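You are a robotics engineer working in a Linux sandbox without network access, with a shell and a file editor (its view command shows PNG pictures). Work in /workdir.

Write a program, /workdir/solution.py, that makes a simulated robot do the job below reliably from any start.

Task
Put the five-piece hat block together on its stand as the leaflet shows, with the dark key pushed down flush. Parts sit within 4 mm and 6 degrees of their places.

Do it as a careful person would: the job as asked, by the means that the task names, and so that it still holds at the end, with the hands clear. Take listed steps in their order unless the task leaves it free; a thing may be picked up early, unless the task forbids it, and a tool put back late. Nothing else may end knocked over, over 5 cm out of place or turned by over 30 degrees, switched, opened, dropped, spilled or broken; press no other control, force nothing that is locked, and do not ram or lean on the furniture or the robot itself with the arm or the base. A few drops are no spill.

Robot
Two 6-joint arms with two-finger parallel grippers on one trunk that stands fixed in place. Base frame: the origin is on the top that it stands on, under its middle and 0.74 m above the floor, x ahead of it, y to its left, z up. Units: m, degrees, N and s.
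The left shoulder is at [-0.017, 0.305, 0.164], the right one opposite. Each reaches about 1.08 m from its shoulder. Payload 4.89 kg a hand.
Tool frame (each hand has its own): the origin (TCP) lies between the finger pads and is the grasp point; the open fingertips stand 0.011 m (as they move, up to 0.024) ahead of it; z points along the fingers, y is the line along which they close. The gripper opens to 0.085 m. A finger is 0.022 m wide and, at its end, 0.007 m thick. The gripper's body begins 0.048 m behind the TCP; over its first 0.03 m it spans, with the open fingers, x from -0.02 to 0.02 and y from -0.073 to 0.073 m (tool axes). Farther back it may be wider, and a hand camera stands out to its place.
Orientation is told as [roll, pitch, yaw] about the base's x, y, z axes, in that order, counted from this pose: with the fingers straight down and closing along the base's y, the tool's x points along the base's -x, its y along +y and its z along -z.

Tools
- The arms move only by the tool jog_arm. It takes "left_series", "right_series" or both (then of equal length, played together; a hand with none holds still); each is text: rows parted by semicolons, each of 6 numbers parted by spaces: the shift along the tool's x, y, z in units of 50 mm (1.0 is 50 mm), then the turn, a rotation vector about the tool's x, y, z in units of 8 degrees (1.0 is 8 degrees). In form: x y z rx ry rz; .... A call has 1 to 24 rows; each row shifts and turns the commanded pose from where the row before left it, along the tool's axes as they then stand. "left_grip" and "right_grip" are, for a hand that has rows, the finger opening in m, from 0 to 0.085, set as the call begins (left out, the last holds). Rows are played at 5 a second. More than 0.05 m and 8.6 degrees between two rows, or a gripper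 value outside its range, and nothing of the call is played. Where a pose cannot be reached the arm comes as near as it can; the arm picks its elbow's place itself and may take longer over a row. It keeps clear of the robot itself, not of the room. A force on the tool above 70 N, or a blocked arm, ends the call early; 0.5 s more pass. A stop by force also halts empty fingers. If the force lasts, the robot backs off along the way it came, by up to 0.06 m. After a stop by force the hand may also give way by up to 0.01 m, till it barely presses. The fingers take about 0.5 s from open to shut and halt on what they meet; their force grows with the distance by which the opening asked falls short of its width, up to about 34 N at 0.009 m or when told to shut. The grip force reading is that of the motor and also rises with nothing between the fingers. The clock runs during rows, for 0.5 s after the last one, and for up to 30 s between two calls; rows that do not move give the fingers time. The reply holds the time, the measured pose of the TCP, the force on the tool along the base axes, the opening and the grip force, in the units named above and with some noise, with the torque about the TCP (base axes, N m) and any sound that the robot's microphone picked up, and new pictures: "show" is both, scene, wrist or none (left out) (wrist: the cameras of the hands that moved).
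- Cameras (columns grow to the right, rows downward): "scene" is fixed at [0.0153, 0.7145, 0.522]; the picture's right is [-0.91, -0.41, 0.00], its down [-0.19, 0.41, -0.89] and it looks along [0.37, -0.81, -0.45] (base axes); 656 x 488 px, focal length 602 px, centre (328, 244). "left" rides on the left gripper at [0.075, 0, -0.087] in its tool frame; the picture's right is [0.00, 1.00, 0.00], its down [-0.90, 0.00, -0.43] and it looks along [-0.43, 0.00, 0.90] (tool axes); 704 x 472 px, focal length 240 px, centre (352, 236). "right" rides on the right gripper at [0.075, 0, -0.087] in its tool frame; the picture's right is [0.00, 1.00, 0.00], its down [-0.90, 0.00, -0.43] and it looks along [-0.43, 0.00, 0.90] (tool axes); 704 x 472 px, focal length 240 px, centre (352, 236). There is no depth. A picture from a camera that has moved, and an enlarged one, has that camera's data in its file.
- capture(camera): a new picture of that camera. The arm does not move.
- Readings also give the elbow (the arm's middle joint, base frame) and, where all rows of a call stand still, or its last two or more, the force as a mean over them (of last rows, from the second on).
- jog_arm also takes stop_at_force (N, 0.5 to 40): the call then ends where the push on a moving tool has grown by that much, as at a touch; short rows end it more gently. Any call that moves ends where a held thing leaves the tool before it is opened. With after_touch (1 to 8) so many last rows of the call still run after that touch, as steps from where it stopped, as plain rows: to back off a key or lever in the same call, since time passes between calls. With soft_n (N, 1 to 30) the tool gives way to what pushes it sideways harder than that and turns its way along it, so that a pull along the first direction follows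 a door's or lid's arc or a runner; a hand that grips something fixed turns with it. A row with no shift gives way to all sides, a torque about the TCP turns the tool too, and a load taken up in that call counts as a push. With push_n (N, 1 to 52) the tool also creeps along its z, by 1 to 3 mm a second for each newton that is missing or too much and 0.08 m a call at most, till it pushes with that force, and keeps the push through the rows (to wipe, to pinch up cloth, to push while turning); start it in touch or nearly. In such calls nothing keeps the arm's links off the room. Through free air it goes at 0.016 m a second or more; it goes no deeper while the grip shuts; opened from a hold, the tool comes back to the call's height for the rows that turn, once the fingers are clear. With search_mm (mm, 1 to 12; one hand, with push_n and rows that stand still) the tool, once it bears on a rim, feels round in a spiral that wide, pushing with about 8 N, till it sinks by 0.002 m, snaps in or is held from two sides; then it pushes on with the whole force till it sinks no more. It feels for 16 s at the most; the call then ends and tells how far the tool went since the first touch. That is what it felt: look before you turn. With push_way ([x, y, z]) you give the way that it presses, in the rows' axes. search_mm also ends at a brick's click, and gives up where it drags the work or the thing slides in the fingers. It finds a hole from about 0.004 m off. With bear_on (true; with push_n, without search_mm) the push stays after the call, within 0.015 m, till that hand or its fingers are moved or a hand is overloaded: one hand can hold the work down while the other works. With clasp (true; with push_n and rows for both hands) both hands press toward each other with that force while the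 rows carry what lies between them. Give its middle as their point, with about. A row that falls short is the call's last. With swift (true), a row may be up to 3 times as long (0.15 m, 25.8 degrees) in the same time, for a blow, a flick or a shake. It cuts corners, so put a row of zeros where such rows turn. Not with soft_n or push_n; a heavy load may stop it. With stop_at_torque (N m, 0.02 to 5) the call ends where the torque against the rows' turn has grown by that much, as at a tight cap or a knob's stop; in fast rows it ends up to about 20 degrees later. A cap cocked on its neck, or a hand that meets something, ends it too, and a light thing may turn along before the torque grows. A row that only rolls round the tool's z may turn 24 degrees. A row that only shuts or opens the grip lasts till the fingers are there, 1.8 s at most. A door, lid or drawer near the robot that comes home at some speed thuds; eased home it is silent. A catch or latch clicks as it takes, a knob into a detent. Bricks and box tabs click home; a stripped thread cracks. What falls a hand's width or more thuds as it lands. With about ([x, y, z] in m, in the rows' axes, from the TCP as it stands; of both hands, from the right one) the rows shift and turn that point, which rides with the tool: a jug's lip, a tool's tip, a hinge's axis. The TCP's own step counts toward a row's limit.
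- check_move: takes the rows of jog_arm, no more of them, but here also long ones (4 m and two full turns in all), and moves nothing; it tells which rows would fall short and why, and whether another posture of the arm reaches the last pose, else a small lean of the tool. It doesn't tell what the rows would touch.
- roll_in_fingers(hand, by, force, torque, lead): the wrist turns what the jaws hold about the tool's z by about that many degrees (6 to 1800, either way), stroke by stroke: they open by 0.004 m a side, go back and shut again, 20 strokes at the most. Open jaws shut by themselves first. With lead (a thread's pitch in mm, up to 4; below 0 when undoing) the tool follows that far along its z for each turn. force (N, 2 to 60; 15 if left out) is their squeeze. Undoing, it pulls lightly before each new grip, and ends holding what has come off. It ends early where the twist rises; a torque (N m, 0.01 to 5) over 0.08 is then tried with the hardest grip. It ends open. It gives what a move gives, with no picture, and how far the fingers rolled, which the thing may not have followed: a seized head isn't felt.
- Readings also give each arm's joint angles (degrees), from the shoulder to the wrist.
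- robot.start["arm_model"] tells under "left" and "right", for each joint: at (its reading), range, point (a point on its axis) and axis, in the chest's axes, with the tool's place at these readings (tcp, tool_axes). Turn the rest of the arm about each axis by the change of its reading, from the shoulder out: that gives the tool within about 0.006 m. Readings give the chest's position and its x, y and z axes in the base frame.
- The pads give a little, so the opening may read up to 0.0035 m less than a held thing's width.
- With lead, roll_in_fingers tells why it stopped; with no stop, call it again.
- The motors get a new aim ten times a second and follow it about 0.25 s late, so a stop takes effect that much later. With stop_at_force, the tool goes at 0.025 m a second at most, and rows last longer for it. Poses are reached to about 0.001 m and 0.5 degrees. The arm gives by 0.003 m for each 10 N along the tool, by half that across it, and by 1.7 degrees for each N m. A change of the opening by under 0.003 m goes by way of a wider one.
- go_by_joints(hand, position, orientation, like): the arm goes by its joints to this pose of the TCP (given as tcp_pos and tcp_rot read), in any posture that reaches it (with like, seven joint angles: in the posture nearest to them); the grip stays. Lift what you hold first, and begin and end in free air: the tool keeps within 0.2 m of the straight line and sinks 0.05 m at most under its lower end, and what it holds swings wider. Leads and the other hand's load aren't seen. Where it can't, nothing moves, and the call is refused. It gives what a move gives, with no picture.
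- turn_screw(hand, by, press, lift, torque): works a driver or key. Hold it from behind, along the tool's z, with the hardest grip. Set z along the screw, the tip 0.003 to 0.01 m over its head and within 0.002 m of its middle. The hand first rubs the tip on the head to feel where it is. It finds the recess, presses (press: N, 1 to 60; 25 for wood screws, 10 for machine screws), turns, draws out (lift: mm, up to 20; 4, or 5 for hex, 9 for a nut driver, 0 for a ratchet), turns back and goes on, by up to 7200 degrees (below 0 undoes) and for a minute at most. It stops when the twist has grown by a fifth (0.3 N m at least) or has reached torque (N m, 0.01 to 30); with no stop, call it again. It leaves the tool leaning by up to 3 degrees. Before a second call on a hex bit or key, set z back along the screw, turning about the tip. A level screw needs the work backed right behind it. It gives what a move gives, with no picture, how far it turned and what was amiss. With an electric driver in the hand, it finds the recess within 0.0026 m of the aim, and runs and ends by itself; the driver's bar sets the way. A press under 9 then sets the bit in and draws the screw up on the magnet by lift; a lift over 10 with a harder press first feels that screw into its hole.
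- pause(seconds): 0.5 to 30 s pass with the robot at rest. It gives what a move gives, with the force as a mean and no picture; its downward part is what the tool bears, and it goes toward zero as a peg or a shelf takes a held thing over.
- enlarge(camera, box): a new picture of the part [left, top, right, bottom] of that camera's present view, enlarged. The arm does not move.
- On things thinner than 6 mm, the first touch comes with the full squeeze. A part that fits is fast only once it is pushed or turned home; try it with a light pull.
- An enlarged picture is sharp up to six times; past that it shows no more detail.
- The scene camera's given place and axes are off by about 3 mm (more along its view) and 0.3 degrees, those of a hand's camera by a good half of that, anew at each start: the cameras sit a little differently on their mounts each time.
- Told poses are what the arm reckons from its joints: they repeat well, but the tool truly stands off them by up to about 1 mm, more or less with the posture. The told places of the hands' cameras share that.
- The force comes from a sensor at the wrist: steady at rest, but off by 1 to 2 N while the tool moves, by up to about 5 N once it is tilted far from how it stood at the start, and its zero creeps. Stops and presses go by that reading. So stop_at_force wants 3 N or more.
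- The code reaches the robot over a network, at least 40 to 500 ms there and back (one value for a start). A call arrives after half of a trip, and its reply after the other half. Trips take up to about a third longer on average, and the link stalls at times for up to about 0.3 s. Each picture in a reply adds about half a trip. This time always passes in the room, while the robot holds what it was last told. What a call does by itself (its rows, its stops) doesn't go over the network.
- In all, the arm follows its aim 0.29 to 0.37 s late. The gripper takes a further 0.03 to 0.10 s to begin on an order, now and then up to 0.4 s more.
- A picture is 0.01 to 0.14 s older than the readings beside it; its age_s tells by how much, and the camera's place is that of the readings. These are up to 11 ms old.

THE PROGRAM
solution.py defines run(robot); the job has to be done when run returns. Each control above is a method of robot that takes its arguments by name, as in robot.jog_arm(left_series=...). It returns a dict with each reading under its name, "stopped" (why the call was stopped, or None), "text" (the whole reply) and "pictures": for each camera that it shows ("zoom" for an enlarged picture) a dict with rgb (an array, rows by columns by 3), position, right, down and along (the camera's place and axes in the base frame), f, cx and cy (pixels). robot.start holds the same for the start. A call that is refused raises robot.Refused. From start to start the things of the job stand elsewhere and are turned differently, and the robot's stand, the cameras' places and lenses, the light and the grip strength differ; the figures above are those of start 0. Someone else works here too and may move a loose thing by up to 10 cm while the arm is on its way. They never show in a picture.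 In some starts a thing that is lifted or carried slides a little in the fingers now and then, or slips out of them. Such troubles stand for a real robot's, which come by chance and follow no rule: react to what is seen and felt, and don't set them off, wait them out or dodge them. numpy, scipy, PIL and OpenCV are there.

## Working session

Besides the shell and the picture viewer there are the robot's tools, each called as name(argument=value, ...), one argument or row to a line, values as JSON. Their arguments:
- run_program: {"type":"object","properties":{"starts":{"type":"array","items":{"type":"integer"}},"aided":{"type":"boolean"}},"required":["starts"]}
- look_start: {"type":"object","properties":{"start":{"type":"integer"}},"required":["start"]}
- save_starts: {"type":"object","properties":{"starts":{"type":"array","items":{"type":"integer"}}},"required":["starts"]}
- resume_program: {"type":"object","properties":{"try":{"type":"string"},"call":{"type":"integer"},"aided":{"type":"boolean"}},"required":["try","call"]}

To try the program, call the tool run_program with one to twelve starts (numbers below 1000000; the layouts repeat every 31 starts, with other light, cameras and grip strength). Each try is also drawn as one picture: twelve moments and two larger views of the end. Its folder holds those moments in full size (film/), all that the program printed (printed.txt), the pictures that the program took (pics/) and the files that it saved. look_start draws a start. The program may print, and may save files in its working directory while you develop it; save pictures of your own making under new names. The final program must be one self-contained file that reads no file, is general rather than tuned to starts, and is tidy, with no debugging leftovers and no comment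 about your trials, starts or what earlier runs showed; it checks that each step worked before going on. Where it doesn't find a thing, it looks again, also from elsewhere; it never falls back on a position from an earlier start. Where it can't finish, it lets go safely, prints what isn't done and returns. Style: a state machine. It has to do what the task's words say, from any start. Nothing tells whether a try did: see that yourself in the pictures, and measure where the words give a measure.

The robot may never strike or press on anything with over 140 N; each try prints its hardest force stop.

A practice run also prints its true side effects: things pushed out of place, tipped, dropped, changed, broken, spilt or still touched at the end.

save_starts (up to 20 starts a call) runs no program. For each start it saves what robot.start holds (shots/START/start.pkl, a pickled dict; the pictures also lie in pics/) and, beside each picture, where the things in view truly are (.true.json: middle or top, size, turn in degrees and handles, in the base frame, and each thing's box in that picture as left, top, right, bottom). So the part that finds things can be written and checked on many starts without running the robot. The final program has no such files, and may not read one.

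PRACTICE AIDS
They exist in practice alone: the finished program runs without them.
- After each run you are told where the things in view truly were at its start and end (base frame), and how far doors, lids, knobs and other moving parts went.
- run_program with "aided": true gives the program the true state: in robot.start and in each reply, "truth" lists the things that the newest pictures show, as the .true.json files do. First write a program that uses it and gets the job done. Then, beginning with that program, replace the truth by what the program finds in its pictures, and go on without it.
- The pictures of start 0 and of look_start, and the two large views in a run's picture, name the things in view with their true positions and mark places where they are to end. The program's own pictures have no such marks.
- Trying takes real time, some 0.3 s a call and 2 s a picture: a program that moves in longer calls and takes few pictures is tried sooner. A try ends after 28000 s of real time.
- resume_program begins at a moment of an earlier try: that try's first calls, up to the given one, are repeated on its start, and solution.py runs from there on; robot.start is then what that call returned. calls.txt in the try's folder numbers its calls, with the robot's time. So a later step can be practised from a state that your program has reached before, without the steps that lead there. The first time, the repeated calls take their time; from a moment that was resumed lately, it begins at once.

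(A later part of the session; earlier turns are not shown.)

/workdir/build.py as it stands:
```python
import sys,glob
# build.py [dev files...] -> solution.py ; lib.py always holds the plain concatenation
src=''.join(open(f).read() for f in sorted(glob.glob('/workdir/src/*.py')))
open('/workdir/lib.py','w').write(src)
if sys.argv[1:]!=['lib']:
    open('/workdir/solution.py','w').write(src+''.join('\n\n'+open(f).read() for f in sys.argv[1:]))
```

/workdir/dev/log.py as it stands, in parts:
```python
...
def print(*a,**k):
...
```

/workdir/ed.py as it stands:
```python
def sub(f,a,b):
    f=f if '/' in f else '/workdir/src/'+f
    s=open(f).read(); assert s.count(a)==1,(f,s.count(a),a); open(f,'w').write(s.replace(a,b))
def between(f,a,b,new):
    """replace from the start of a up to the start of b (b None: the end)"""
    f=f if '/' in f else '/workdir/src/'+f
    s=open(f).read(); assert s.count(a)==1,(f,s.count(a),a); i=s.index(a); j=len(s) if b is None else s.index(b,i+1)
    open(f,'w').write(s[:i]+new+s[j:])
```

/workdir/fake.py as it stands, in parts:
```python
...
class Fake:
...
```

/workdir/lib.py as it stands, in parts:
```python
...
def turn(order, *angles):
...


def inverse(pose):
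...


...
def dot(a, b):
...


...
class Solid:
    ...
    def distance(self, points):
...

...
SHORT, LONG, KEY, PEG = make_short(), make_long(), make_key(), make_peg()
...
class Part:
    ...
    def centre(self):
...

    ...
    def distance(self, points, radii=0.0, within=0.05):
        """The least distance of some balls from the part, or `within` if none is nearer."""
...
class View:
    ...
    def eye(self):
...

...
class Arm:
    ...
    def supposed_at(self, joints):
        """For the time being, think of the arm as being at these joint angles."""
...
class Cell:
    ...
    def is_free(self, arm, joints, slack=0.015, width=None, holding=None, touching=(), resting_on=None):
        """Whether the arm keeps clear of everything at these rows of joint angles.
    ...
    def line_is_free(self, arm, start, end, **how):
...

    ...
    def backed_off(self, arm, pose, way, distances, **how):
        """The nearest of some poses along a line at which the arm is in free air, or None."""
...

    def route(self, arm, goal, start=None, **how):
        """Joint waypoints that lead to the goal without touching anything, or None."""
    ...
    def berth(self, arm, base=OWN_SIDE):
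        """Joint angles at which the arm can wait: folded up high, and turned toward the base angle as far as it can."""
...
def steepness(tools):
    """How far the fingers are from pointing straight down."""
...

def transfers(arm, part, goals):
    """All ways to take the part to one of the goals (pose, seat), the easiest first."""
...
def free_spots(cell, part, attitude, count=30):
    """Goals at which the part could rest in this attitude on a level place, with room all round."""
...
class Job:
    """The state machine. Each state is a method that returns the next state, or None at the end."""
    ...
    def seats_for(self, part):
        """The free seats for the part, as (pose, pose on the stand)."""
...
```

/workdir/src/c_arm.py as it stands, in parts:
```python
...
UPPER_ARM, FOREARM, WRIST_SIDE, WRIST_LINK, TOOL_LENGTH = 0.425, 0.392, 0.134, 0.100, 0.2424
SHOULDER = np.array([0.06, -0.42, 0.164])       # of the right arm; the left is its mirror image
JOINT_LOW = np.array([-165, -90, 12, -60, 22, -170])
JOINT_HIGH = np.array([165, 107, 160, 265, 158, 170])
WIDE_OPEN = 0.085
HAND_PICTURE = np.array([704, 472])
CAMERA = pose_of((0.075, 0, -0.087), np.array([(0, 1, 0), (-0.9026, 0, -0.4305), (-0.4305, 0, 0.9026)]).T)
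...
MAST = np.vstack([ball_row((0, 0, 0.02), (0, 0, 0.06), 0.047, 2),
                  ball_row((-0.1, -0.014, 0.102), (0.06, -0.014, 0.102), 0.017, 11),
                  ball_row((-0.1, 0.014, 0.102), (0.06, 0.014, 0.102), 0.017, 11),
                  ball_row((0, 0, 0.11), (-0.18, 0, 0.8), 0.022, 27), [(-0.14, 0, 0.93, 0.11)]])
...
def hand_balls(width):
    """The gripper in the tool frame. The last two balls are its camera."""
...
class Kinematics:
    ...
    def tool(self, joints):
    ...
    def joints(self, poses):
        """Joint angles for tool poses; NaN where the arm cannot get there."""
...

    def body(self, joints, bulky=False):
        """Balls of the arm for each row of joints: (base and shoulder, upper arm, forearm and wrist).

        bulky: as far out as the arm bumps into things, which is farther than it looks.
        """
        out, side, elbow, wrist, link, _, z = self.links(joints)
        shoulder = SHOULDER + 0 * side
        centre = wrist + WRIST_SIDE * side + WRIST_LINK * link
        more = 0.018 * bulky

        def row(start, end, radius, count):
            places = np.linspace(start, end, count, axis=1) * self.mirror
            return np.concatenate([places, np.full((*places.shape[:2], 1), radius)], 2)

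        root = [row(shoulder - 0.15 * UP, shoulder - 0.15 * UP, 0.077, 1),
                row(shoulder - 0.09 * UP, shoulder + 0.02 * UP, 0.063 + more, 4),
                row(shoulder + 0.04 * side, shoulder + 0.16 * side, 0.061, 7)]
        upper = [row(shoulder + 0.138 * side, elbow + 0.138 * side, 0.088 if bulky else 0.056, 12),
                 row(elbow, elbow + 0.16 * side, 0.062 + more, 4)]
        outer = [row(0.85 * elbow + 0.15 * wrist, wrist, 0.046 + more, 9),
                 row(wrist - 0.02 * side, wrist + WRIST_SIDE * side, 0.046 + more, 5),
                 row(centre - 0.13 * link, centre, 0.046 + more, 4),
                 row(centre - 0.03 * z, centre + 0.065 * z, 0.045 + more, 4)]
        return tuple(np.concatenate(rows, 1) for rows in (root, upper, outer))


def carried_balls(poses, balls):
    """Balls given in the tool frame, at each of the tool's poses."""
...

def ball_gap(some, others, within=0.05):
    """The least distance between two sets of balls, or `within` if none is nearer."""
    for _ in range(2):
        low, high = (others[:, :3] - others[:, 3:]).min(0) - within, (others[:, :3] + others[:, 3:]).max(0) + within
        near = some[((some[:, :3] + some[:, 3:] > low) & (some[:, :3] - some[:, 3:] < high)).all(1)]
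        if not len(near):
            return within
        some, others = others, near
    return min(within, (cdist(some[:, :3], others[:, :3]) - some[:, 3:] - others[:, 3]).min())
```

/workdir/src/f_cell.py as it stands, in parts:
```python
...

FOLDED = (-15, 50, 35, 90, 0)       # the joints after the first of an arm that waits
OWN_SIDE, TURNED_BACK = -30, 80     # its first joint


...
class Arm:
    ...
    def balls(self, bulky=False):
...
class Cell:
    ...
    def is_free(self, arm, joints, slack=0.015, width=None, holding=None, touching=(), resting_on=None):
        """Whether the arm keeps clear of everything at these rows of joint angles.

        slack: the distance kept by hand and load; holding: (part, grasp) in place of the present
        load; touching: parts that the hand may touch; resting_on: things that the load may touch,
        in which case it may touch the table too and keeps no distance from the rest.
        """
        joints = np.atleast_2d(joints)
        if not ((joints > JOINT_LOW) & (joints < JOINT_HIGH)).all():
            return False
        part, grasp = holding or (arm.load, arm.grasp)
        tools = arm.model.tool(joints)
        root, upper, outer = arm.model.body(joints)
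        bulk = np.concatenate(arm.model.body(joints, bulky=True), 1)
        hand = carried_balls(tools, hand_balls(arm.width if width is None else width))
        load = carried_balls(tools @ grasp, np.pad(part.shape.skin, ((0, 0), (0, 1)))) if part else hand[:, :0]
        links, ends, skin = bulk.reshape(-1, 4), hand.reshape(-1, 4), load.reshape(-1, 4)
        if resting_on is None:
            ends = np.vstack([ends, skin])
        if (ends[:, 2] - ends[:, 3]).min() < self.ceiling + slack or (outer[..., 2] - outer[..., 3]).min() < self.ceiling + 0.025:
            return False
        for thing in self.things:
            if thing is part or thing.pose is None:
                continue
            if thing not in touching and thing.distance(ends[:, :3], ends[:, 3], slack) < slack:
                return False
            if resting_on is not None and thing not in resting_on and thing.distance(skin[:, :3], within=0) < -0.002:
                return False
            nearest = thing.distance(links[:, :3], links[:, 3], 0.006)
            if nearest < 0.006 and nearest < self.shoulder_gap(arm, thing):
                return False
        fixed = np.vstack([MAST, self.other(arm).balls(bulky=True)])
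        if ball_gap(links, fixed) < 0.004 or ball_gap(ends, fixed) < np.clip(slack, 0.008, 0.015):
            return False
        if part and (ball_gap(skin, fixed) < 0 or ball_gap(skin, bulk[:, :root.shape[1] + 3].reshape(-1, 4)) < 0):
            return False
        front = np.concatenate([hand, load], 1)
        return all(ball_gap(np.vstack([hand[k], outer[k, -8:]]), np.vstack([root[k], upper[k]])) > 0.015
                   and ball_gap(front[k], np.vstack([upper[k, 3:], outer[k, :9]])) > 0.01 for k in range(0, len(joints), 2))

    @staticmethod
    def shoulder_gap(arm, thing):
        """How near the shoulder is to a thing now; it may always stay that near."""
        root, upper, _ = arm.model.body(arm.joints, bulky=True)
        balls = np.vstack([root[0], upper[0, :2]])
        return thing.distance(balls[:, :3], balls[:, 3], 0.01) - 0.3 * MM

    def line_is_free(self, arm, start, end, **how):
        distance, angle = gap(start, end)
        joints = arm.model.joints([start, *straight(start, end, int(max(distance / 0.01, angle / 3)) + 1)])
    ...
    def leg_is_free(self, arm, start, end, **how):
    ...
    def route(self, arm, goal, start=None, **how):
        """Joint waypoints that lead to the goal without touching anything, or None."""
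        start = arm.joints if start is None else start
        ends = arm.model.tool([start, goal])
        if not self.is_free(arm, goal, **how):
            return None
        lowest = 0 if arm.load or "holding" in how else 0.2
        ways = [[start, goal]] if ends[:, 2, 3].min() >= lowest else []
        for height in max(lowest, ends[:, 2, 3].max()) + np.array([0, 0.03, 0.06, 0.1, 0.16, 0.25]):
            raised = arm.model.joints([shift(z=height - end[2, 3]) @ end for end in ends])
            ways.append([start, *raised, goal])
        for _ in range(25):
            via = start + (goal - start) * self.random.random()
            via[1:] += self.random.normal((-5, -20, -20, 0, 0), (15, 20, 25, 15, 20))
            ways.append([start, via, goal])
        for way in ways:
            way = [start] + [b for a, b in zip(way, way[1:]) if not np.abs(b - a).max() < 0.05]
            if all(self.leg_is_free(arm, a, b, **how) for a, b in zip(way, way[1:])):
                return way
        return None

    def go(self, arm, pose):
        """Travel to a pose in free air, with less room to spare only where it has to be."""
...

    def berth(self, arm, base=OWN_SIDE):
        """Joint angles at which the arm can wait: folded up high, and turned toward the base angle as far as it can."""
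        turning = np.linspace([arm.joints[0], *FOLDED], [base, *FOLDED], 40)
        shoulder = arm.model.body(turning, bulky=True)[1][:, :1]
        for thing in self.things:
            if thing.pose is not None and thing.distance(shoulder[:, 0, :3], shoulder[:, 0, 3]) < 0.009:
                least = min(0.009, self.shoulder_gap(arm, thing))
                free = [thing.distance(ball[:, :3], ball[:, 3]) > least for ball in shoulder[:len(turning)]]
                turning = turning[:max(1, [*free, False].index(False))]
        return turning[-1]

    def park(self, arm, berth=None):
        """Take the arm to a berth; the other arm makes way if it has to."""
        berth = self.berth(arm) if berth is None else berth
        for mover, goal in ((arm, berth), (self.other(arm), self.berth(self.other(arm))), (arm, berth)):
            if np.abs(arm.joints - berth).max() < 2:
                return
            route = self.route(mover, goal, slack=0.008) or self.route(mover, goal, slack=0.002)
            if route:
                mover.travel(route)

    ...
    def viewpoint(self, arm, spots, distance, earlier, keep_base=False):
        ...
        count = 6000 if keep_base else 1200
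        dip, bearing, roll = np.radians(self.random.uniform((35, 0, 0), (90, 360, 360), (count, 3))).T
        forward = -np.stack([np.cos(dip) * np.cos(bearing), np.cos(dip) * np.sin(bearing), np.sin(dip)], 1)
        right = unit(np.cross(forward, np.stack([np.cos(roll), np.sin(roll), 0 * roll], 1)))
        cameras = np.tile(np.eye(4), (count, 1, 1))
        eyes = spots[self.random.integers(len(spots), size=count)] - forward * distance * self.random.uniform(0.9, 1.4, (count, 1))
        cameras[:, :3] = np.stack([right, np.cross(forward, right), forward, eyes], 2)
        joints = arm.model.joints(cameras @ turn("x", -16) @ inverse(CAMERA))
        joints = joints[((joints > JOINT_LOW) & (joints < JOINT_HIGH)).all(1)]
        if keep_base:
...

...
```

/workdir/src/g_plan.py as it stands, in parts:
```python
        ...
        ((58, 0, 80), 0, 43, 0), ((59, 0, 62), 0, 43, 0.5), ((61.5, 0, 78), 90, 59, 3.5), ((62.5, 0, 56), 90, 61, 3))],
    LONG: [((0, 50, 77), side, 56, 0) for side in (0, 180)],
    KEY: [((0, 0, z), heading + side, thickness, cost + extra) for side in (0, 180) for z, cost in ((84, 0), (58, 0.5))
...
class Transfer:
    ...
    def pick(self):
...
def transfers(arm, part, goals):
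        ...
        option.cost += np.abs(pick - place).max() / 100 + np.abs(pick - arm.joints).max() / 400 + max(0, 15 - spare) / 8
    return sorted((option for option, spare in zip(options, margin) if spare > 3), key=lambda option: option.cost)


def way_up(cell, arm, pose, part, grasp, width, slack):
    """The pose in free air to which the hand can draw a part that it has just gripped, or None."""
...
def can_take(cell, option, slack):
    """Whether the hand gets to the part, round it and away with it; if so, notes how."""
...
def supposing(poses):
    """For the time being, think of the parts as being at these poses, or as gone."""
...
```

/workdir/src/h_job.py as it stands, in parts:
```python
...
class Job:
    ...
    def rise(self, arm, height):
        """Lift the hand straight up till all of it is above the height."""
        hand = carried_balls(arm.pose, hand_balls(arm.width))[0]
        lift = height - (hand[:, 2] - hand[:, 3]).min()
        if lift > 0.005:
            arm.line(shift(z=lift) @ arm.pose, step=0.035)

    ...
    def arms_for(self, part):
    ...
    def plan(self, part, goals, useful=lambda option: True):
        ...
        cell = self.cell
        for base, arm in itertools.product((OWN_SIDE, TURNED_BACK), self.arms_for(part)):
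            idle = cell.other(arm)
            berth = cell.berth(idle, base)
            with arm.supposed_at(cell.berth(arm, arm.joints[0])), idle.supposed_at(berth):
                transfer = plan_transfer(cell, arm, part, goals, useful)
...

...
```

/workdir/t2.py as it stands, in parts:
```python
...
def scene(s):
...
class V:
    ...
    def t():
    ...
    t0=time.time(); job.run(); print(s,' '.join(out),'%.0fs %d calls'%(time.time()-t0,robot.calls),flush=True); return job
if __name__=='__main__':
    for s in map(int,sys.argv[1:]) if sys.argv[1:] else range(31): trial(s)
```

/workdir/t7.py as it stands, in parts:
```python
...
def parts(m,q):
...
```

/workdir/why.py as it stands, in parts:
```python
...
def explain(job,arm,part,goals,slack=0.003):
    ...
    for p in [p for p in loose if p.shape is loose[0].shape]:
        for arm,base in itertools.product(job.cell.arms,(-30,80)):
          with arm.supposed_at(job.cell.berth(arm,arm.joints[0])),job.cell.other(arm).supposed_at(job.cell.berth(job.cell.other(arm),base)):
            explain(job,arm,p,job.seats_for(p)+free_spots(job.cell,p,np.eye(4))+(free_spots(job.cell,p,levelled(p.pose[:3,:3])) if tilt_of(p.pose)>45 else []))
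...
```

```bash
cd /workdir && python3 - <<'E'
from ed import *
sub('c_arm.py','''    def body(self, joints, bulky=False):''','''    def allows(self, joints):
        """Which rows are within the joints' ranges, with the wrist ahead of where the first joint could flip."""
        out, _, _, wrist, link, _, _ = self.links(joints)
        ahead = dot(wrist + WRIST_LINK * link - SHOULDER, out)
        return ((joints > JOINT_LOW) & (joints < JOINT_HIGH)).all(-1) & (ahead > 0.07)

    def body(self, joints, bulky=False):''')
sub('c_arm.py','''row(shoulder + 0.04 * side, shoulder + 0.16 * side, 0.061, 7)]''','''row(shoulder + 0.04 * side, shoulder + 0.155 * side, 0.061 + more / 2, 7)]''')
between('f_cell.py','''        joints = np.atleast_2d(joints)
        if not ((joints''','''    @staticmethod
    def shoulder_gap''','''        joints = np.atleast_2d(joints)
        if not arm.model.allows(joints).all():
            return False
        part, grasp = holding or (arm.load, arm.grasp)
        tools = arm.model.tool(joints)
        _, upper, outer = arm.model.body(joints)
        bulk = np.concatenate(arm.model.body(joints, bulky=True), 1)
        hand = carried_balls(tools, hand_balls(arm.width if width is None else width))
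        load = carried_balls(tools @ grasp, np.pad(part.shape.skin, ((0, 0), (0, 1)))) if part else hand[:, :0]
        links, ends, skin = bulk.reshape(-1, 4), hand.reshape(-1, 4), load.reshape(-1, 4)
        if resting_on is None:
            ends = np.vstack([ends, skin])
        if lowest_of(ends) < self.ceiling + slack or lowest_of(outer) < self.ceiling + 0.025:
            return False
        for thing in self.things:
            if thing is part or thing.pose is None:
                continue
            if thing not in touching and thing.distance(ends[:, :3], ends[:, 3], slack) < slack:
                return False
            if resting_on is not None and thing not in resting_on and thing.distance(skin[:, :3], within=0) < -0.002:
                return False
            nearest = thing.distance(links[:, :3], links[:, 3], 0.006)
            if nearest < 0.006 and nearest < self.shoulder_gap(arm, thing):
                return False

        other = self.other(arm).balls(bulky=True)
        fixed, spare = np.vstack([MAST, other]), np.clip(slack, 0.008, 0.015)
        if (ball_gap(np.concatenate([upper, outer], 1).reshape(-1, 4), MAST) < spare or ball_gap(links, other) < spare - 0.004
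                or ball_gap(ends, fixed) < spare or (part and ball_gap(skin, fixed) < 0)):
            return False
        front = np.concatenate([hand, load], 1)
        return all(ball_gap(front[k], bulk[k, :TRUNK_BALLS]) > spare - 0.004
                   and ball_gap(outer[k, -8:], np.vstack([bulk[k, :TRUNK_BALLS - 3], upper[k]])) > 0.012
                   and ball_gap(front[k], np.vstack([upper[k], outer[k, :9]])) > 0.012 for k in range(0, len(joints), 2))

''')
sub('c_arm.py','''WIDE_OPEN = 0.085
''','''TRUNK_BALLS = 15                                # so many of an arm's first balls are its base and shoulder
WIDE_OPEN = 0.085
''')
sub('c_arm.py','''def ball_gap(some''','''def lowest_of(balls):
    return (balls[..., 2] - balls[..., 3]).min()


def ball_gap(some''')
sub('f_cell.py','''joints = joints[((joints > JOINT_LOW) & (joints < JOINT_HIGH)).all(1)]''','''joints = joints[arm.model.allows(joints)]''')
sub('h_job.py','''        hand = carried_balls(arm.pose, hand_balls(arm.width))[0]
        lift = height - (hand[:, 2] - hand[:, 3]).min()
''','''        lift = height - lowest_of(carried_balls(arm.pose, hand_balls(arm.width)))
''')
sub('g_plan.py','''    LONG: [((0, 50, 77), side, 56, 0) for side in (0, 180)],''','''    LONG: [((x, 50, 77), side, 56, abs(x) / 4) for side in (0, 180) for x in (0, -16, 16)],''')
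E
python3 build.py lib && (timeout 500 python3 why.py 0 > o1.txt 2>&1 & timeout 500 python3 why.py 4 > o2.txt 2>&1; wait); cat o1.txt o2.txt | cut -c1-170
```

```text
0 peg:l0 col:l1 sho:r5 sho:r4 lon:r1 [There is no way to take the long piece.] [Not done, still to be put in place: long piece, key.] 12s 193 calls
   left long piece 166 options
       13 ('take', '', 'or ball_gap(ends, fixed) < spare or (part and ba', '')
   left long piece 214 options
       13 ('take', '', 'or ball_gap(ends, fixed) < spare or (part and ba', '')
   right long piece 410 options
       15 ('take', '', 'if nearest < 0.006 and nearest < self.shoulder_g', 'long piece')
       2 ('take', '', 'if not arm.model.allows(joints).all():', '')
   right long piece 516 options
       15 ('take', '', 'if nearest < 0.006 and nearest < self.shoulder_g', 'long piece')
       2 ('take', '', 'if not arm.model.allows(joints).all():', '')
4 peg:l1 col:l1 sho:l1 [There is no way to take the short piece.] [Not done, still to be put in place: short piece, long piece,] 54s 117 calls
   left short piece 1679 options
       94 ('take', '', 'or ball_gap(ends, fixed) < spare or (part and ba', '')
       4 ('take', '', 'if nearest < 0.006 and nearest < self.shoulder_g', 'key')
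       3 ('take', '', 'if lowest_of(ends) < self.ceiling + slack or low', '')
       1 ('take', '', 'if nearest < 0.006 and nearest < self.shoulder_g', 'long piece')
   left short piece 1775 options
       94 ('take', '', 'or ball_gap(ends, fixed) < spare or (part and ba', '')
       4 ('take', '', 'if nearest < 0.006 and nearest < self.shoulder_g', 'key')
       3 ('take', '', 'if lowest_of(ends) < self.ceiling + slack or low', '')
       1 ('take', '', 'if nearest < 0.006 and nearest < self.shoulder_g', 'long piece')
   right short piece 1795 options
       19 ('take', 'route', 'if nearest < 0.006 and nearest < self.shoulder_g', 'short piece')
       15 ('take', 'route', 'if not arm.model.allows(joints).all():', '')
       15 ('take', '', 'if nearest < 0.006 and nearest < self.shoulder_g', 'short piece')
       10 ('take', '', 'self', '')
       5 ('take', '', 'or ball_gap(ends, fixed) < spare or (part and ba', '')
       4 hand/part
   right short piece 1678 options
       20 ('take', 'route', 'if nearest < 0.006 and nearest < self.shoulder_g', 'short piece')
       15 ('take', '', 'if nearest < 0.006 and nearest < self.shoulder_g', 'short piece')
       14 ('take', 'route', 'if not arm.model.allows(joints).all():', '')
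       10 ('take', '', 'self', '')
       5 ('take', '', 'or ball_gap(ends, fixed) < spare or (part and ba', '')
       4 hand/part
```

```bash
cd /workdir && python3 mont.py 2 1.0 v/top0.png v/top4.png
```

```text
(no output)
```

View /workdir/v/m.png

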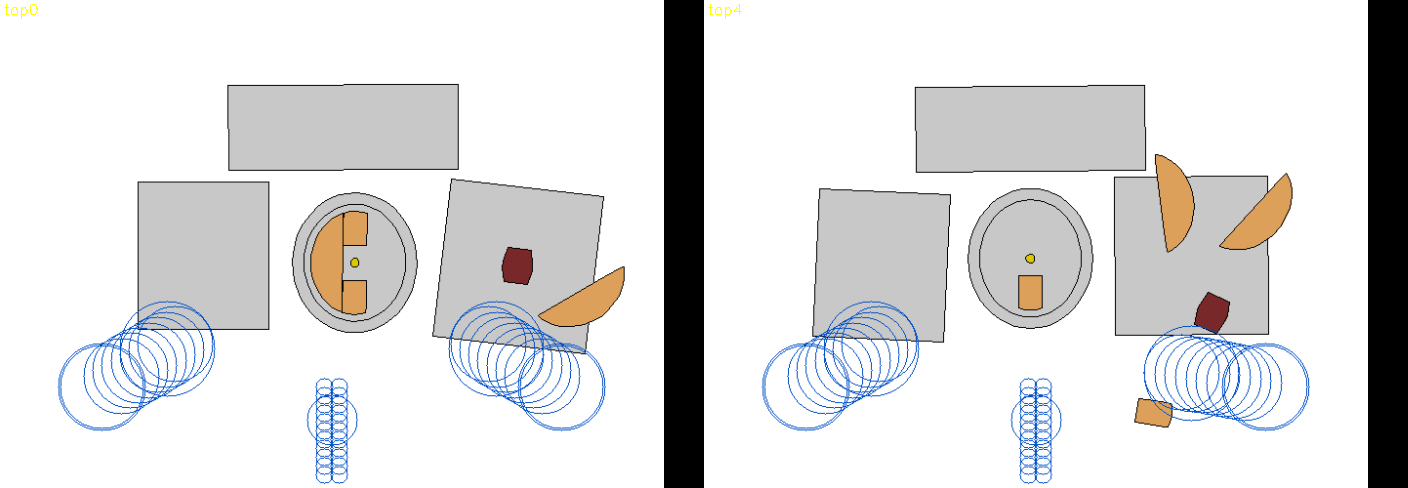

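```bash
cd /workdir && cat > t4.py <<'E'
from t2 import *
np.set_printoptions(precision=0,suppress=True,linewidth=170)
s=pickle.load(open('shots/0/start.pkl','rb')); am=s['arm_model']['left']
print([j['range'] for j in (am['joints'] if 'joints' in am else am.values()) if isinstance(j,dict)] )
import lib
lib.JOINT_LOW[5]=-179; lib.JOINT_HIGH[5]=179
def setup(n):
    robot=fake.Fake(n); job=Job(robot); T=scene(n); robot.job=job
    for th in job.cell.things:
        m=[p for p in T if p.shape is th.shape]
        if m: th.pose=m[0].pose; T.remove(m[0])
    job.cell.ceiling=0; return job
def rep(job,part,base,top=8):
    cell=job.cell; arm,idle=cell.arms; rows=[]
    with idle.supposed_at(cell.berth(idle,base)):
        print('idle',idle.joints)
        other=idle.balls(True); seen=set()
        for o in transfers(arm,part,free_spots(cell,part,np.eye(4))):
            if id(o.grasp) in seen: continue
            seen.add(id(o.grasp)); q=arm.model.joints(o.pick); hand=carried_balls(o.pick,hand_balls(min(.085,o.thickness+.014)))[0]
            vis=np.vstack([b[0] for b in arm.model.body(q)[1:]]); bulk=np.vstack([b[0] for b in arm.model.body(q,True)])
            g=np.array([ball_gap(vis,MAST),ball_gap(bulk,other),ball_gap(hand,other),ball_gap(hand,MAST),min(t.distance(hand[:,:3],hand[:,3]) for t in job.known if t is not part),min(t.distance(bulk[:,:3],bulk[:,3]) for t in job.known)])*1000
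            rows.append((-g.min(),g,q[0],steepness(o.pick),o.thickness,inverse(o.grasp)[:3,3]*1000))
    for r in sorted(rows,key=lambda r:r[0])[:top]: print('mast,other,hand-other,hand-mast,hand-thing,link-thing',*r[1:3],'%.0f'%r[3],*r[4:])
if __name__=='__main__':
    job=setup(0); rep(job,min((p for p in job.parts if p.shape is LONG),key=lambda p:p.centre[1]),80)
    job=setup(4); rep(job,job.parts[-1],-30,4); rep(job,min((p for p in job.parts if p.shape is SHORT),key=lambda p:p.centre[1]),-30,4)
E
python3 t4.py
```

```text
[]
idle [ 80. -15.  50.  35.  90.   0.]
mast,other,hand-other,hand-mast,hand-thing,link-thing [ 8.  7. 17. 50. 50. 44.] [  73.   56.   50.  125.   94. -168.] 20 0.056 [-12.  50.  88.]
mast,other,hand-other,hand-mast,hand-thing,link-thing [ 7. 19. 16. 50. 50. 44.] [  72.   59.   40.  109.   92. -168.] 10 0.056 [ 2. 50. 89.]
mast,other,hand-other,hand-mast,hand-thing,link-thing [ 4. 28.  7. 50. 50. 44.] [ 72.  63.  33. 106.  92.  12.] 10 0.056 [-14.  50.  89.]
mast,other,hand-other,hand-mast,hand-thing,link-thing [ 4. 28. 31. 50. 50. 44.] [  72.   63.   33.  106.   92. -168.] 10 0.056 [-14.  50.  89.]
mast,other,hand-other,hand-mast,hand-thing,link-thing [ 8.  7.  4. 50. 50. 44.] [ 73.  56.  50. 125.  94.  12.] 20 0.056 [-12.  50.  88.]
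mast,other,hand-other,hand-mast,hand-thing,link-thing [ 7. 19.  3. 50. 50. 44.] [ 72.  59.  40. 109.  92.  12.] 10 0.056 [ 2. 50. 89.]
mast,other,hand-other,hand-mast,hand-thing,link-thing [ 9. 12.  2. 50. 45. 44.] [  72.   56.   46.  112.   92. -168.] 10 0.056 [18. 50. 89.]
mast,other,hand-other,hand-mast,hand-thing,link-thing [ 2. 30.  4. 50. 49. 44.] [72. 65. 26. 91. 89. 12.] 1 0.056 [16. 50. 89.]
idle [-10. -15.  50.  35.  90.   0.]
mast,other,hand-other,hand-mast,hand-thing,link-thing [50. 36. 16. 50. 38. 16.] [  65.   48.   55.   88.   77. -140.] 20 0.054 [-4.  0. 96.]
mast,other,hand-other,hand-mast,hand-thing,link-thing [50. 36. 16. 50. 38. 16.] [  65.   48.   55.   88.   77. -140.] 20 0.054 [ 4. -0. 96.]
mast,other,hand-other,hand-mast,hand-thing,link-thing [50. 50. 26. 50. 36. 16.] [61. 61. 34. 61. 66. 31.] 40 0.054 [-8.  0. 93.]
mast,other,hand-other,hand-mast,hand-thing,link-thing [50. 50. 26. 50. 36. 16.] [61. 61. 34. 61. 66. 31.] 40 0.054 [ 8.  0. 93.]
idle [-10. -15.  50.  35.  90.   0.]
mast,other,hand-other,hand-mast,hand-thing,link-thing [20. 15.  4. 50. 50. 16.] [ 93.  32.  99. 135. 119.  84.] 30 0.061 [62. -5. 65.]
mast,other,hand-other,hand-mast,hand-thing,link-thing [ 3. 26. 17. 50. 50. 16.] [ 97.  32.  98. 133. 130.  87.] 40 0.059000000000000004 [62. -7. 87.]
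mast,other,hand-other,hand-mast,hand-thing,link-thing [15.  9.  0. 50. 50. 16.] [ 93.  30.  98. 132. 119.  84.] 30 0.059000000000000004 [62. -6. 88.]
mast,other,hand-other,hand-mast,hand-thing,link-thing [-2. 27. 21. 50. 50. 16.] [ 97.  35.  98. 136. 130.  87.] 40 0.061 [62. -7. 64.]
```

```bash
cd /workdir && python3 -c "
import pickle
s=pickle.load(open('shots/0/start.pkl','rb')); am=s['arm_model']['left']
print(str(am)[:900])"
```

```text
{'at': [33.95, 13.58, 0.0, 82.2, 95.68, 89.99, 33.95], 'range': [[-170.0, 170.0], [-95.0, 112.0], [0.0, 0.0], [2.0, 164.0], [-66.0, 273.0], [-170.0, 170.0], [-175.0, 175.0]], 'point': [[0.06, 0.42, 0.0], [-0.0171, 0.3055, 0.0], [-0.0171, 0.3055, 0.0], [0.1389, 0.3585, 0.4132], [0.4624, 0.1407, 0.3737], [0.3915, 0.0353, 0.3737], [0.4743, -0.0204, 0.2735]], 'axis': [[0.0, 0.0, -1.0], [0.5584, 0.8296, 0.0], [0.0, 0.0, 0.0], [0.5584, 0.8296, 0.0], [-0.5584, -0.8296, 0.0], [0.8296, -0.5584, -0.0017], [0.0015, -0.0008, 1.0]], 'slides': [False, False, False, False, False, False, False], 'tcp': [0.4741, -0.0203, 0.1315], 'tool_axes': [[-1.0, 0.0, 0.0015], [0.0, 1.0, 0.0008], [-0.0015, 0.0008, -1.0]]}
```

```bash
cd /workdir && python3 - <<'E'
from ed import *
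sub('c_arm.py','22, -170])','22, -174])'); sub('c_arm.py','158, 170])','158, 174])')
sub('g_plan.py','if spare > 3)','if spare > 2)')
sub('f_cell.py','''        fixed, spare = np.vstack([MAST, other]), np.clip(slack, 0.008, 0.015)
        if (ball_gap(np.concatenate([upper, outer], 1).reshape(-1, 4), MAST) < spare or ball_gap(links, other) < spare - 0.004
                or ball_gap(ends, fixed) < spare or (part and ball_gap(skin, fixed) < 0)):
            return False
''','''        fixed, spare = np.vstack([MAST, other]), np.clip(slack - 0.004, 0.003, 0.011)
        if ball_gap(np.concatenate([upper, outer], 1).reshape(-1, 4), MAST) < spare or ball_gap(links, other) < spare:
            return False
        if ball_gap(ends, fixed) < spare + 0.005 or (part and ball_gap(skin, fixed) < 0):
            return False
''')
sub('f_cell.py','TRUNK_BALLS]) > spare - 0.004','TRUNK_BALLS]) > spare')
E
python3 build.py lib; cat > t8.py <<'E'
from why import *
from t4 import setup
job=setup(4); cell=job.cell
p=min((p for p in job.parts if p.shape is SHORT),key=lambda p:p.centre[1])
with supposing({q:None for q in job.parts if q is not p}):
  arm=cell.arms[0]
  with arm.supposed_at(cell.berth(arm,arm.joints[0])),cell.other(arm).supposed_at(cell.berth(cell.other(arm),-30)):
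    print(cell.other(arm).joints)
    explain(job,arm,p,job.seats_for(p)+free_spots(cell,p,np.eye(4)))
E
python3 t8.py;  timeout 500 python3 why.py 0 | cut -c1-170
```

```text
[]
[-30. -15.  50.  35.  90.   0.]
   left short piece 2790 options
       99 ('take', '', 'if ball_gap(np.concatenate([upper, outer], 1).re', '')
       5 ('take', '', 'if lowest_of(ends) < self.ceiling + slack or low', '')
       4 ('take', '', 'if ball_gap(ends, fixed) < spare + 0.005 or (par', '')
       2 hand/part
       1 ('take', 'backed_off', 'if ball_gap(np.concatenate([upper, outer], 1).re', '')
       1 ('take', 'route', 'if ball_gap(np.concatenate([upper, outer], 1).re', '')
0 peg:l0 col:l1 sho:r5 sho:r4 lon:l3 lon:r1 key:r1 12s 271 calls
```

```bash
cd /workdir && python3 - <<'E'
from ed import *
between('g_plan.py','''    for spare in (0.026, 0.014, 0.009):''','''def can_put''','''    for spare, slant in itertools.product((0.026, 0.014, 0.009), (0, -35, 35)):
        option.opening = min(WIDE_OPEN, option.thickness + spare)
        hand = carried_balls(pick, hand_balls(option.opening))[0]
        if part.distance(hand[:, :3], hand[:, 3]) < 0.0025:
            continue
        how = {"width": option.opening, "slack": slack}
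        option.hover = cell.backed_off(arm, pick, -(pick @ turn("y", slant))[:3, 2], (0.07, 0.1, 0.14, 0.18), **how | {"slack": slack + 0.004})
        if option.hover is not None and cell.line_is_free(arm, option.hover, pick, touching=[part], **how | {"slack": near}):
            option.lifted = way_up(cell, arm, pick, part, option.grasp, option.thickness, slack)
            return option.lifted is not None and bool(cell.route(arm, arm.model.joints(option.hover)[0], **how))
    return False


''')
E
python3 build.py lib; cat >> t8.py <<'E'
    np.set_printoptions(precision=0,suppress=True,linewidth=170)
    seen=set()
    for o in transfers(arm,p,job.seats_for(p)+free_spots(cell,p,np.eye(4))):
        if id(o.grasp) in seen: continue
        seen.add(id(o.grasp))
        if cell.is_free(arm,arm.model.joints(o.pick),slack=.003,width=o.thickness,touching=[p]):
            print(can_take(cell,o,.003),o.thickness,steepness(o.pick).round(),arm.model.joints(o.pick),o.pick[:3,2]*100,None if o.hover is None else arm.model.joints(o.hover),None if o.lifted is None else (o.lifted-o.pick)[:3,3]*1000)
E
python3 t8.py
```

```text
[]
[-30. -15.  50.  35.  90.   0.]
   left short piece 2790 options
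       99 ('take', '', 'if ball_gap(np.concatenate([upper, outer], 1).re', '')
       5 ('take', '', 'if lowest_of(ends) < self.ceiling + slack or low', '')
       4 ('take', '', 'if ball_gap(ends, fixed) < spare + 0.005 or (par', '')
       2 hand/part
       1 ('take', 'backed_off', 'if ball_gap(np.concatenate([upper, outer], 1).re', '')
       1 ('take', 'route', 'if ball_gap(np.concatenate([upper, outer], 1).re', '')
False 0.061 20.0 [[ 90.  30.  99. 133. 109.  80.]] [ 33.  -7. -94.] None None
False 0.059000000000000004 20.0 [[ 90.  28.  98. 130. 109.  80.]] [ 33.  -7. -94.] None None
False 0.061 30.0 [[ 93.  32.  99. 135. 119.  84.]] [ 49.  -9. -87.] None None
False 0.059000000000000004 30.0 [[ 93.  30.  98. 132. 119.  84.]] [ 49.  -9. -87.] [[ 97.  25.  94. 122. 120.  87.]] [ 0.  0. 45.]
```

```bash
cd /workdir && python3 - <<'E'
from ed import *
between('f_cell.py','''        for _ in range(25):
            via''','''    def go(self''','''        for way in ways:
            way = [start] + [b for a, b in zip(way, way[1:]) if not np.abs(b - a).max() < 0.05]
            if all(self.leg_is_free(arm, a, b, **how) for a, b in zip(way, way[1:])):
                return way
        return self.detour(arm, start, goal, **how) if self.is_free(arm, start, **how) else None

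    def detour(self, arm, start, goal, **how):
        """A route found by growing a tree of free legs from either end till the two meet, or None."""
        trees = [[start]], [[goal]]
        for k in range(160):
            own, opposite = trees[k % 2], trees[1 - k % 2]
            target = start + (goal - start) * self.random.random() + self.random.normal((0, -8, -10, -10, 0, 0), (12, 20, 25, 25, 15, 20))
            branch = min(own, key=lambda branch: np.linalg.norm(branch[-1] - target))
            tip = branch[-1] + (target - branch[-1]) * min(1, self.random.uniform(10, 60) / np.abs(target - branch[-1]).max())
            if self.leg_is_free(arm, branch[-1], tip, **how):
                own.append([*branch, tip])
                meeting = min(opposite, key=lambda branch: np.linalg.norm(branch[-1] - tip))
                if self.leg_is_free(arm, tip, meeting[-1], **how):
                    return self.shortened(arm, (own[-1] + meeting[::-1])[::-1 if k % 2 else 1], **how)
        return None

    def shortened(self, arm, way, **how):
        """The route without the waypoints that it can do without."""
        for k in range(len(way) - 1, 1, -1):
            if self.leg_is_free(arm, way[0], way[k], **how):
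                return [way[0], *self.shortened(arm, way[k:], **how)]
        return way if len(way) < 3 else [way[0], *self.shortened(arm, way[1:], **how)]

''')
E
python3 build.py lib; time python3 t8.py | tail -5; time python3 t2.py 4
```

```text
       1 ('take', 'route', 'if ball_gap(np.concatenate([upper, outer], 1).re', '')
False 0.061 20.0 [[ 90.  30.  99. 133. 109.  80.]] [ 33.  -7. -94.] None None
False 0.059000000000000004 20.0 [[ 90.  28.  98. 130. 109.  80.]] [ 33.  -7. -94.] None None
False 0.061 30.0 [[ 93.  32.  99. 135. 119.  84.]] [ 49.  -9. -87.] None None
False 0.059000000000000004 30.0 [[ 93.  30.  98. 132. 119.  84.]] [ 49.  -9. -87.] [[ 97.  25.  94. 122. 120.  87.]] [ 0.  0. 45.]
4 peg:l1 col:l1 sho:l0 [There is no way to take the short piece.] [Not done, still to be put in place: short piece, long piece,] 342s 111 calls
real	0m2.864s
user	0m2.774s
sys	0m0.091s

real	5m42.946s
user	5m41.575s
sys	0m0.076s
```

```bash
cd /workdir && python3 - <<'E'
from ed import *
sub('f_cell.py','''FOLDED = (-15, 50, 35, 90, 0)       # the joints after the first of an arm that waits
OWN_SIDE, TURNED_BACK = -30, 80     # its first joint
''','''# The joint angles of an arm that waits, folded up high.
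OWN_SIDE, TURNED_BACK = (-45, 0, 30, 30, 90, 0), (80, -15, 50, 35, 90, 0)
''')
between('f_cell.py','''    def berth(self''','''    def park(self''','''    def base_turn(self, arm, start, goal):
        """The angle nearest to the goal to which the first joint can turn before the shoulder meets something."""
        turning = np.linspace([start, 0, 0, 0, 0, 0], [goal, 0, 0, 0, 0, 0], int(abs(goal - start)) + 2)
        shoulder = arm.model.body(turning, bulky=True)[1][:, :1]
        for thing in self.things:
            if thing.pose is not None and thing.distance(shoulder[:, 0, :3], shoulder[:, 0, 3]) < 0.006:
                least = min(0.006, self.shoulder_gap(arm, thing))
                free = [thing.distance(ball[:, :3], ball[:, 3]) > least for ball in shoulder[:len(turning)]]
                turning = turning[:max(1, [*free, False].index(False))]
        return turning[-1, 0]

    def berth(self, arm, posture=OWN_SIDE):
        """The waiting posture, with the first joint turned as far toward it as there is room."""
        base = arm.joints[0]
        beyond = 3 * np.sign(posture[0] - base)
        turned = self.base_turn(arm, base, posture[0] + beyond) - beyond
        return np.array([np.clip(turned, *sorted((base, posture[0]))), *posture[1:]], float)

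''')
sub('f_cell.py','''        if not self.is_free(arm, goal, **how):
            return None
        lowest''','''        if not self.is_free(arm, goal, **how) or self.base_turn(arm, start[0], goal[0]) != goal[0]:
            return None
        lowest''')
sub('f_cell.py','for k in range(160):','for k in range(80):')
sub('h_job.py','''        for base, arm in itertools.product((OWN_SIDE, TURNED_BACK), self.arms_for(part)):
            idle = cell.other(arm)
            berth = cell.berth(idle, base)
            with arm.supposed_at(cell.berth(arm, arm.joints[0])), idle.supposed_at(berth):''','''        for posture, arm in itertools.product((OWN_SIDE, TURNED_BACK), self.arms_for(part)):
            idle = cell.other(arm)
            berth = cell.berth(idle, posture)
            with arm.supposed_at(cell.berth(arm)), idle.supposed_at(berth):''')
sub('/workdir/why.py','(-30,80)','(OWN_SIDE,TURNED_BACK)'); sub('/workdir/why.py','job.cell.berth(arm,arm.joints[0])','job.cell.berth(arm)')
E
python3 build.py lib; (timeout 550 python3 t2.py 4 0 3 1 5 > o1.txt 2>&1 & timeout 550 python3 t2.py 2 7 8 9 12 14 15 > o2.txt 2>&1; wait); cat o1.txt o2.txt | cut -c1-200
```

```text
4 peg:l1 col:l1 sho:l0 key:l*8 sho:l1 lon:r1 lon:r2 key:r1 49s 300 calls
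0 peg:l0 col:l1 sho:r5 sho:r4 lon:l3 lon:r1 key:r1 12s 271 calls
3 peg:l0 col:l1 sho:r1 sho:r2 lon:r2 lon:r3 key:r1 12s 274 calls
1 peg:l0 col:l1 sho:r3 sho:r1 lon:r1 lon:r0 10s 224 calls
5 peg:l0 col:l1 sho:r4 sho:r2 lon:r3 lon:r0 key:r2 12s 267 calls
2 peg:l0 col:l1 sho:r1 sho:r1 lon:r1 lon:r2 key:l*12 key:r1 14s 306 calls
7 peg:l0 col:l1 sho:r0 sho:r2 lon:r1 lon:r2 key:r10 11s 274 calls
8 peg:l0 col:l1 sho:r7 sho:r11 lon:r2 lon:r1 key:r1 11s 273 calls
9 peg:l10 col:l1 sho:r1 sho:r2 lon:r2 lon:r2 key:r0 11s 273 calls
12 peg:l0 col:l1 sho:r1 sho:r1 lon:l2 lon:r2 key:r3 12s 268 calls
14 peg:l1 col:l1 sho:r2 sho:r11 lon:r2 lon:r2 key:r7 12s 289 calls
15 peg:l1 col:l1 sho:r4 sho:r*10 [Setback: the right arm has no free way] sho:r*10 sho:r1 lon:r1 lon:r2 key:r1 16s 321 calls
```

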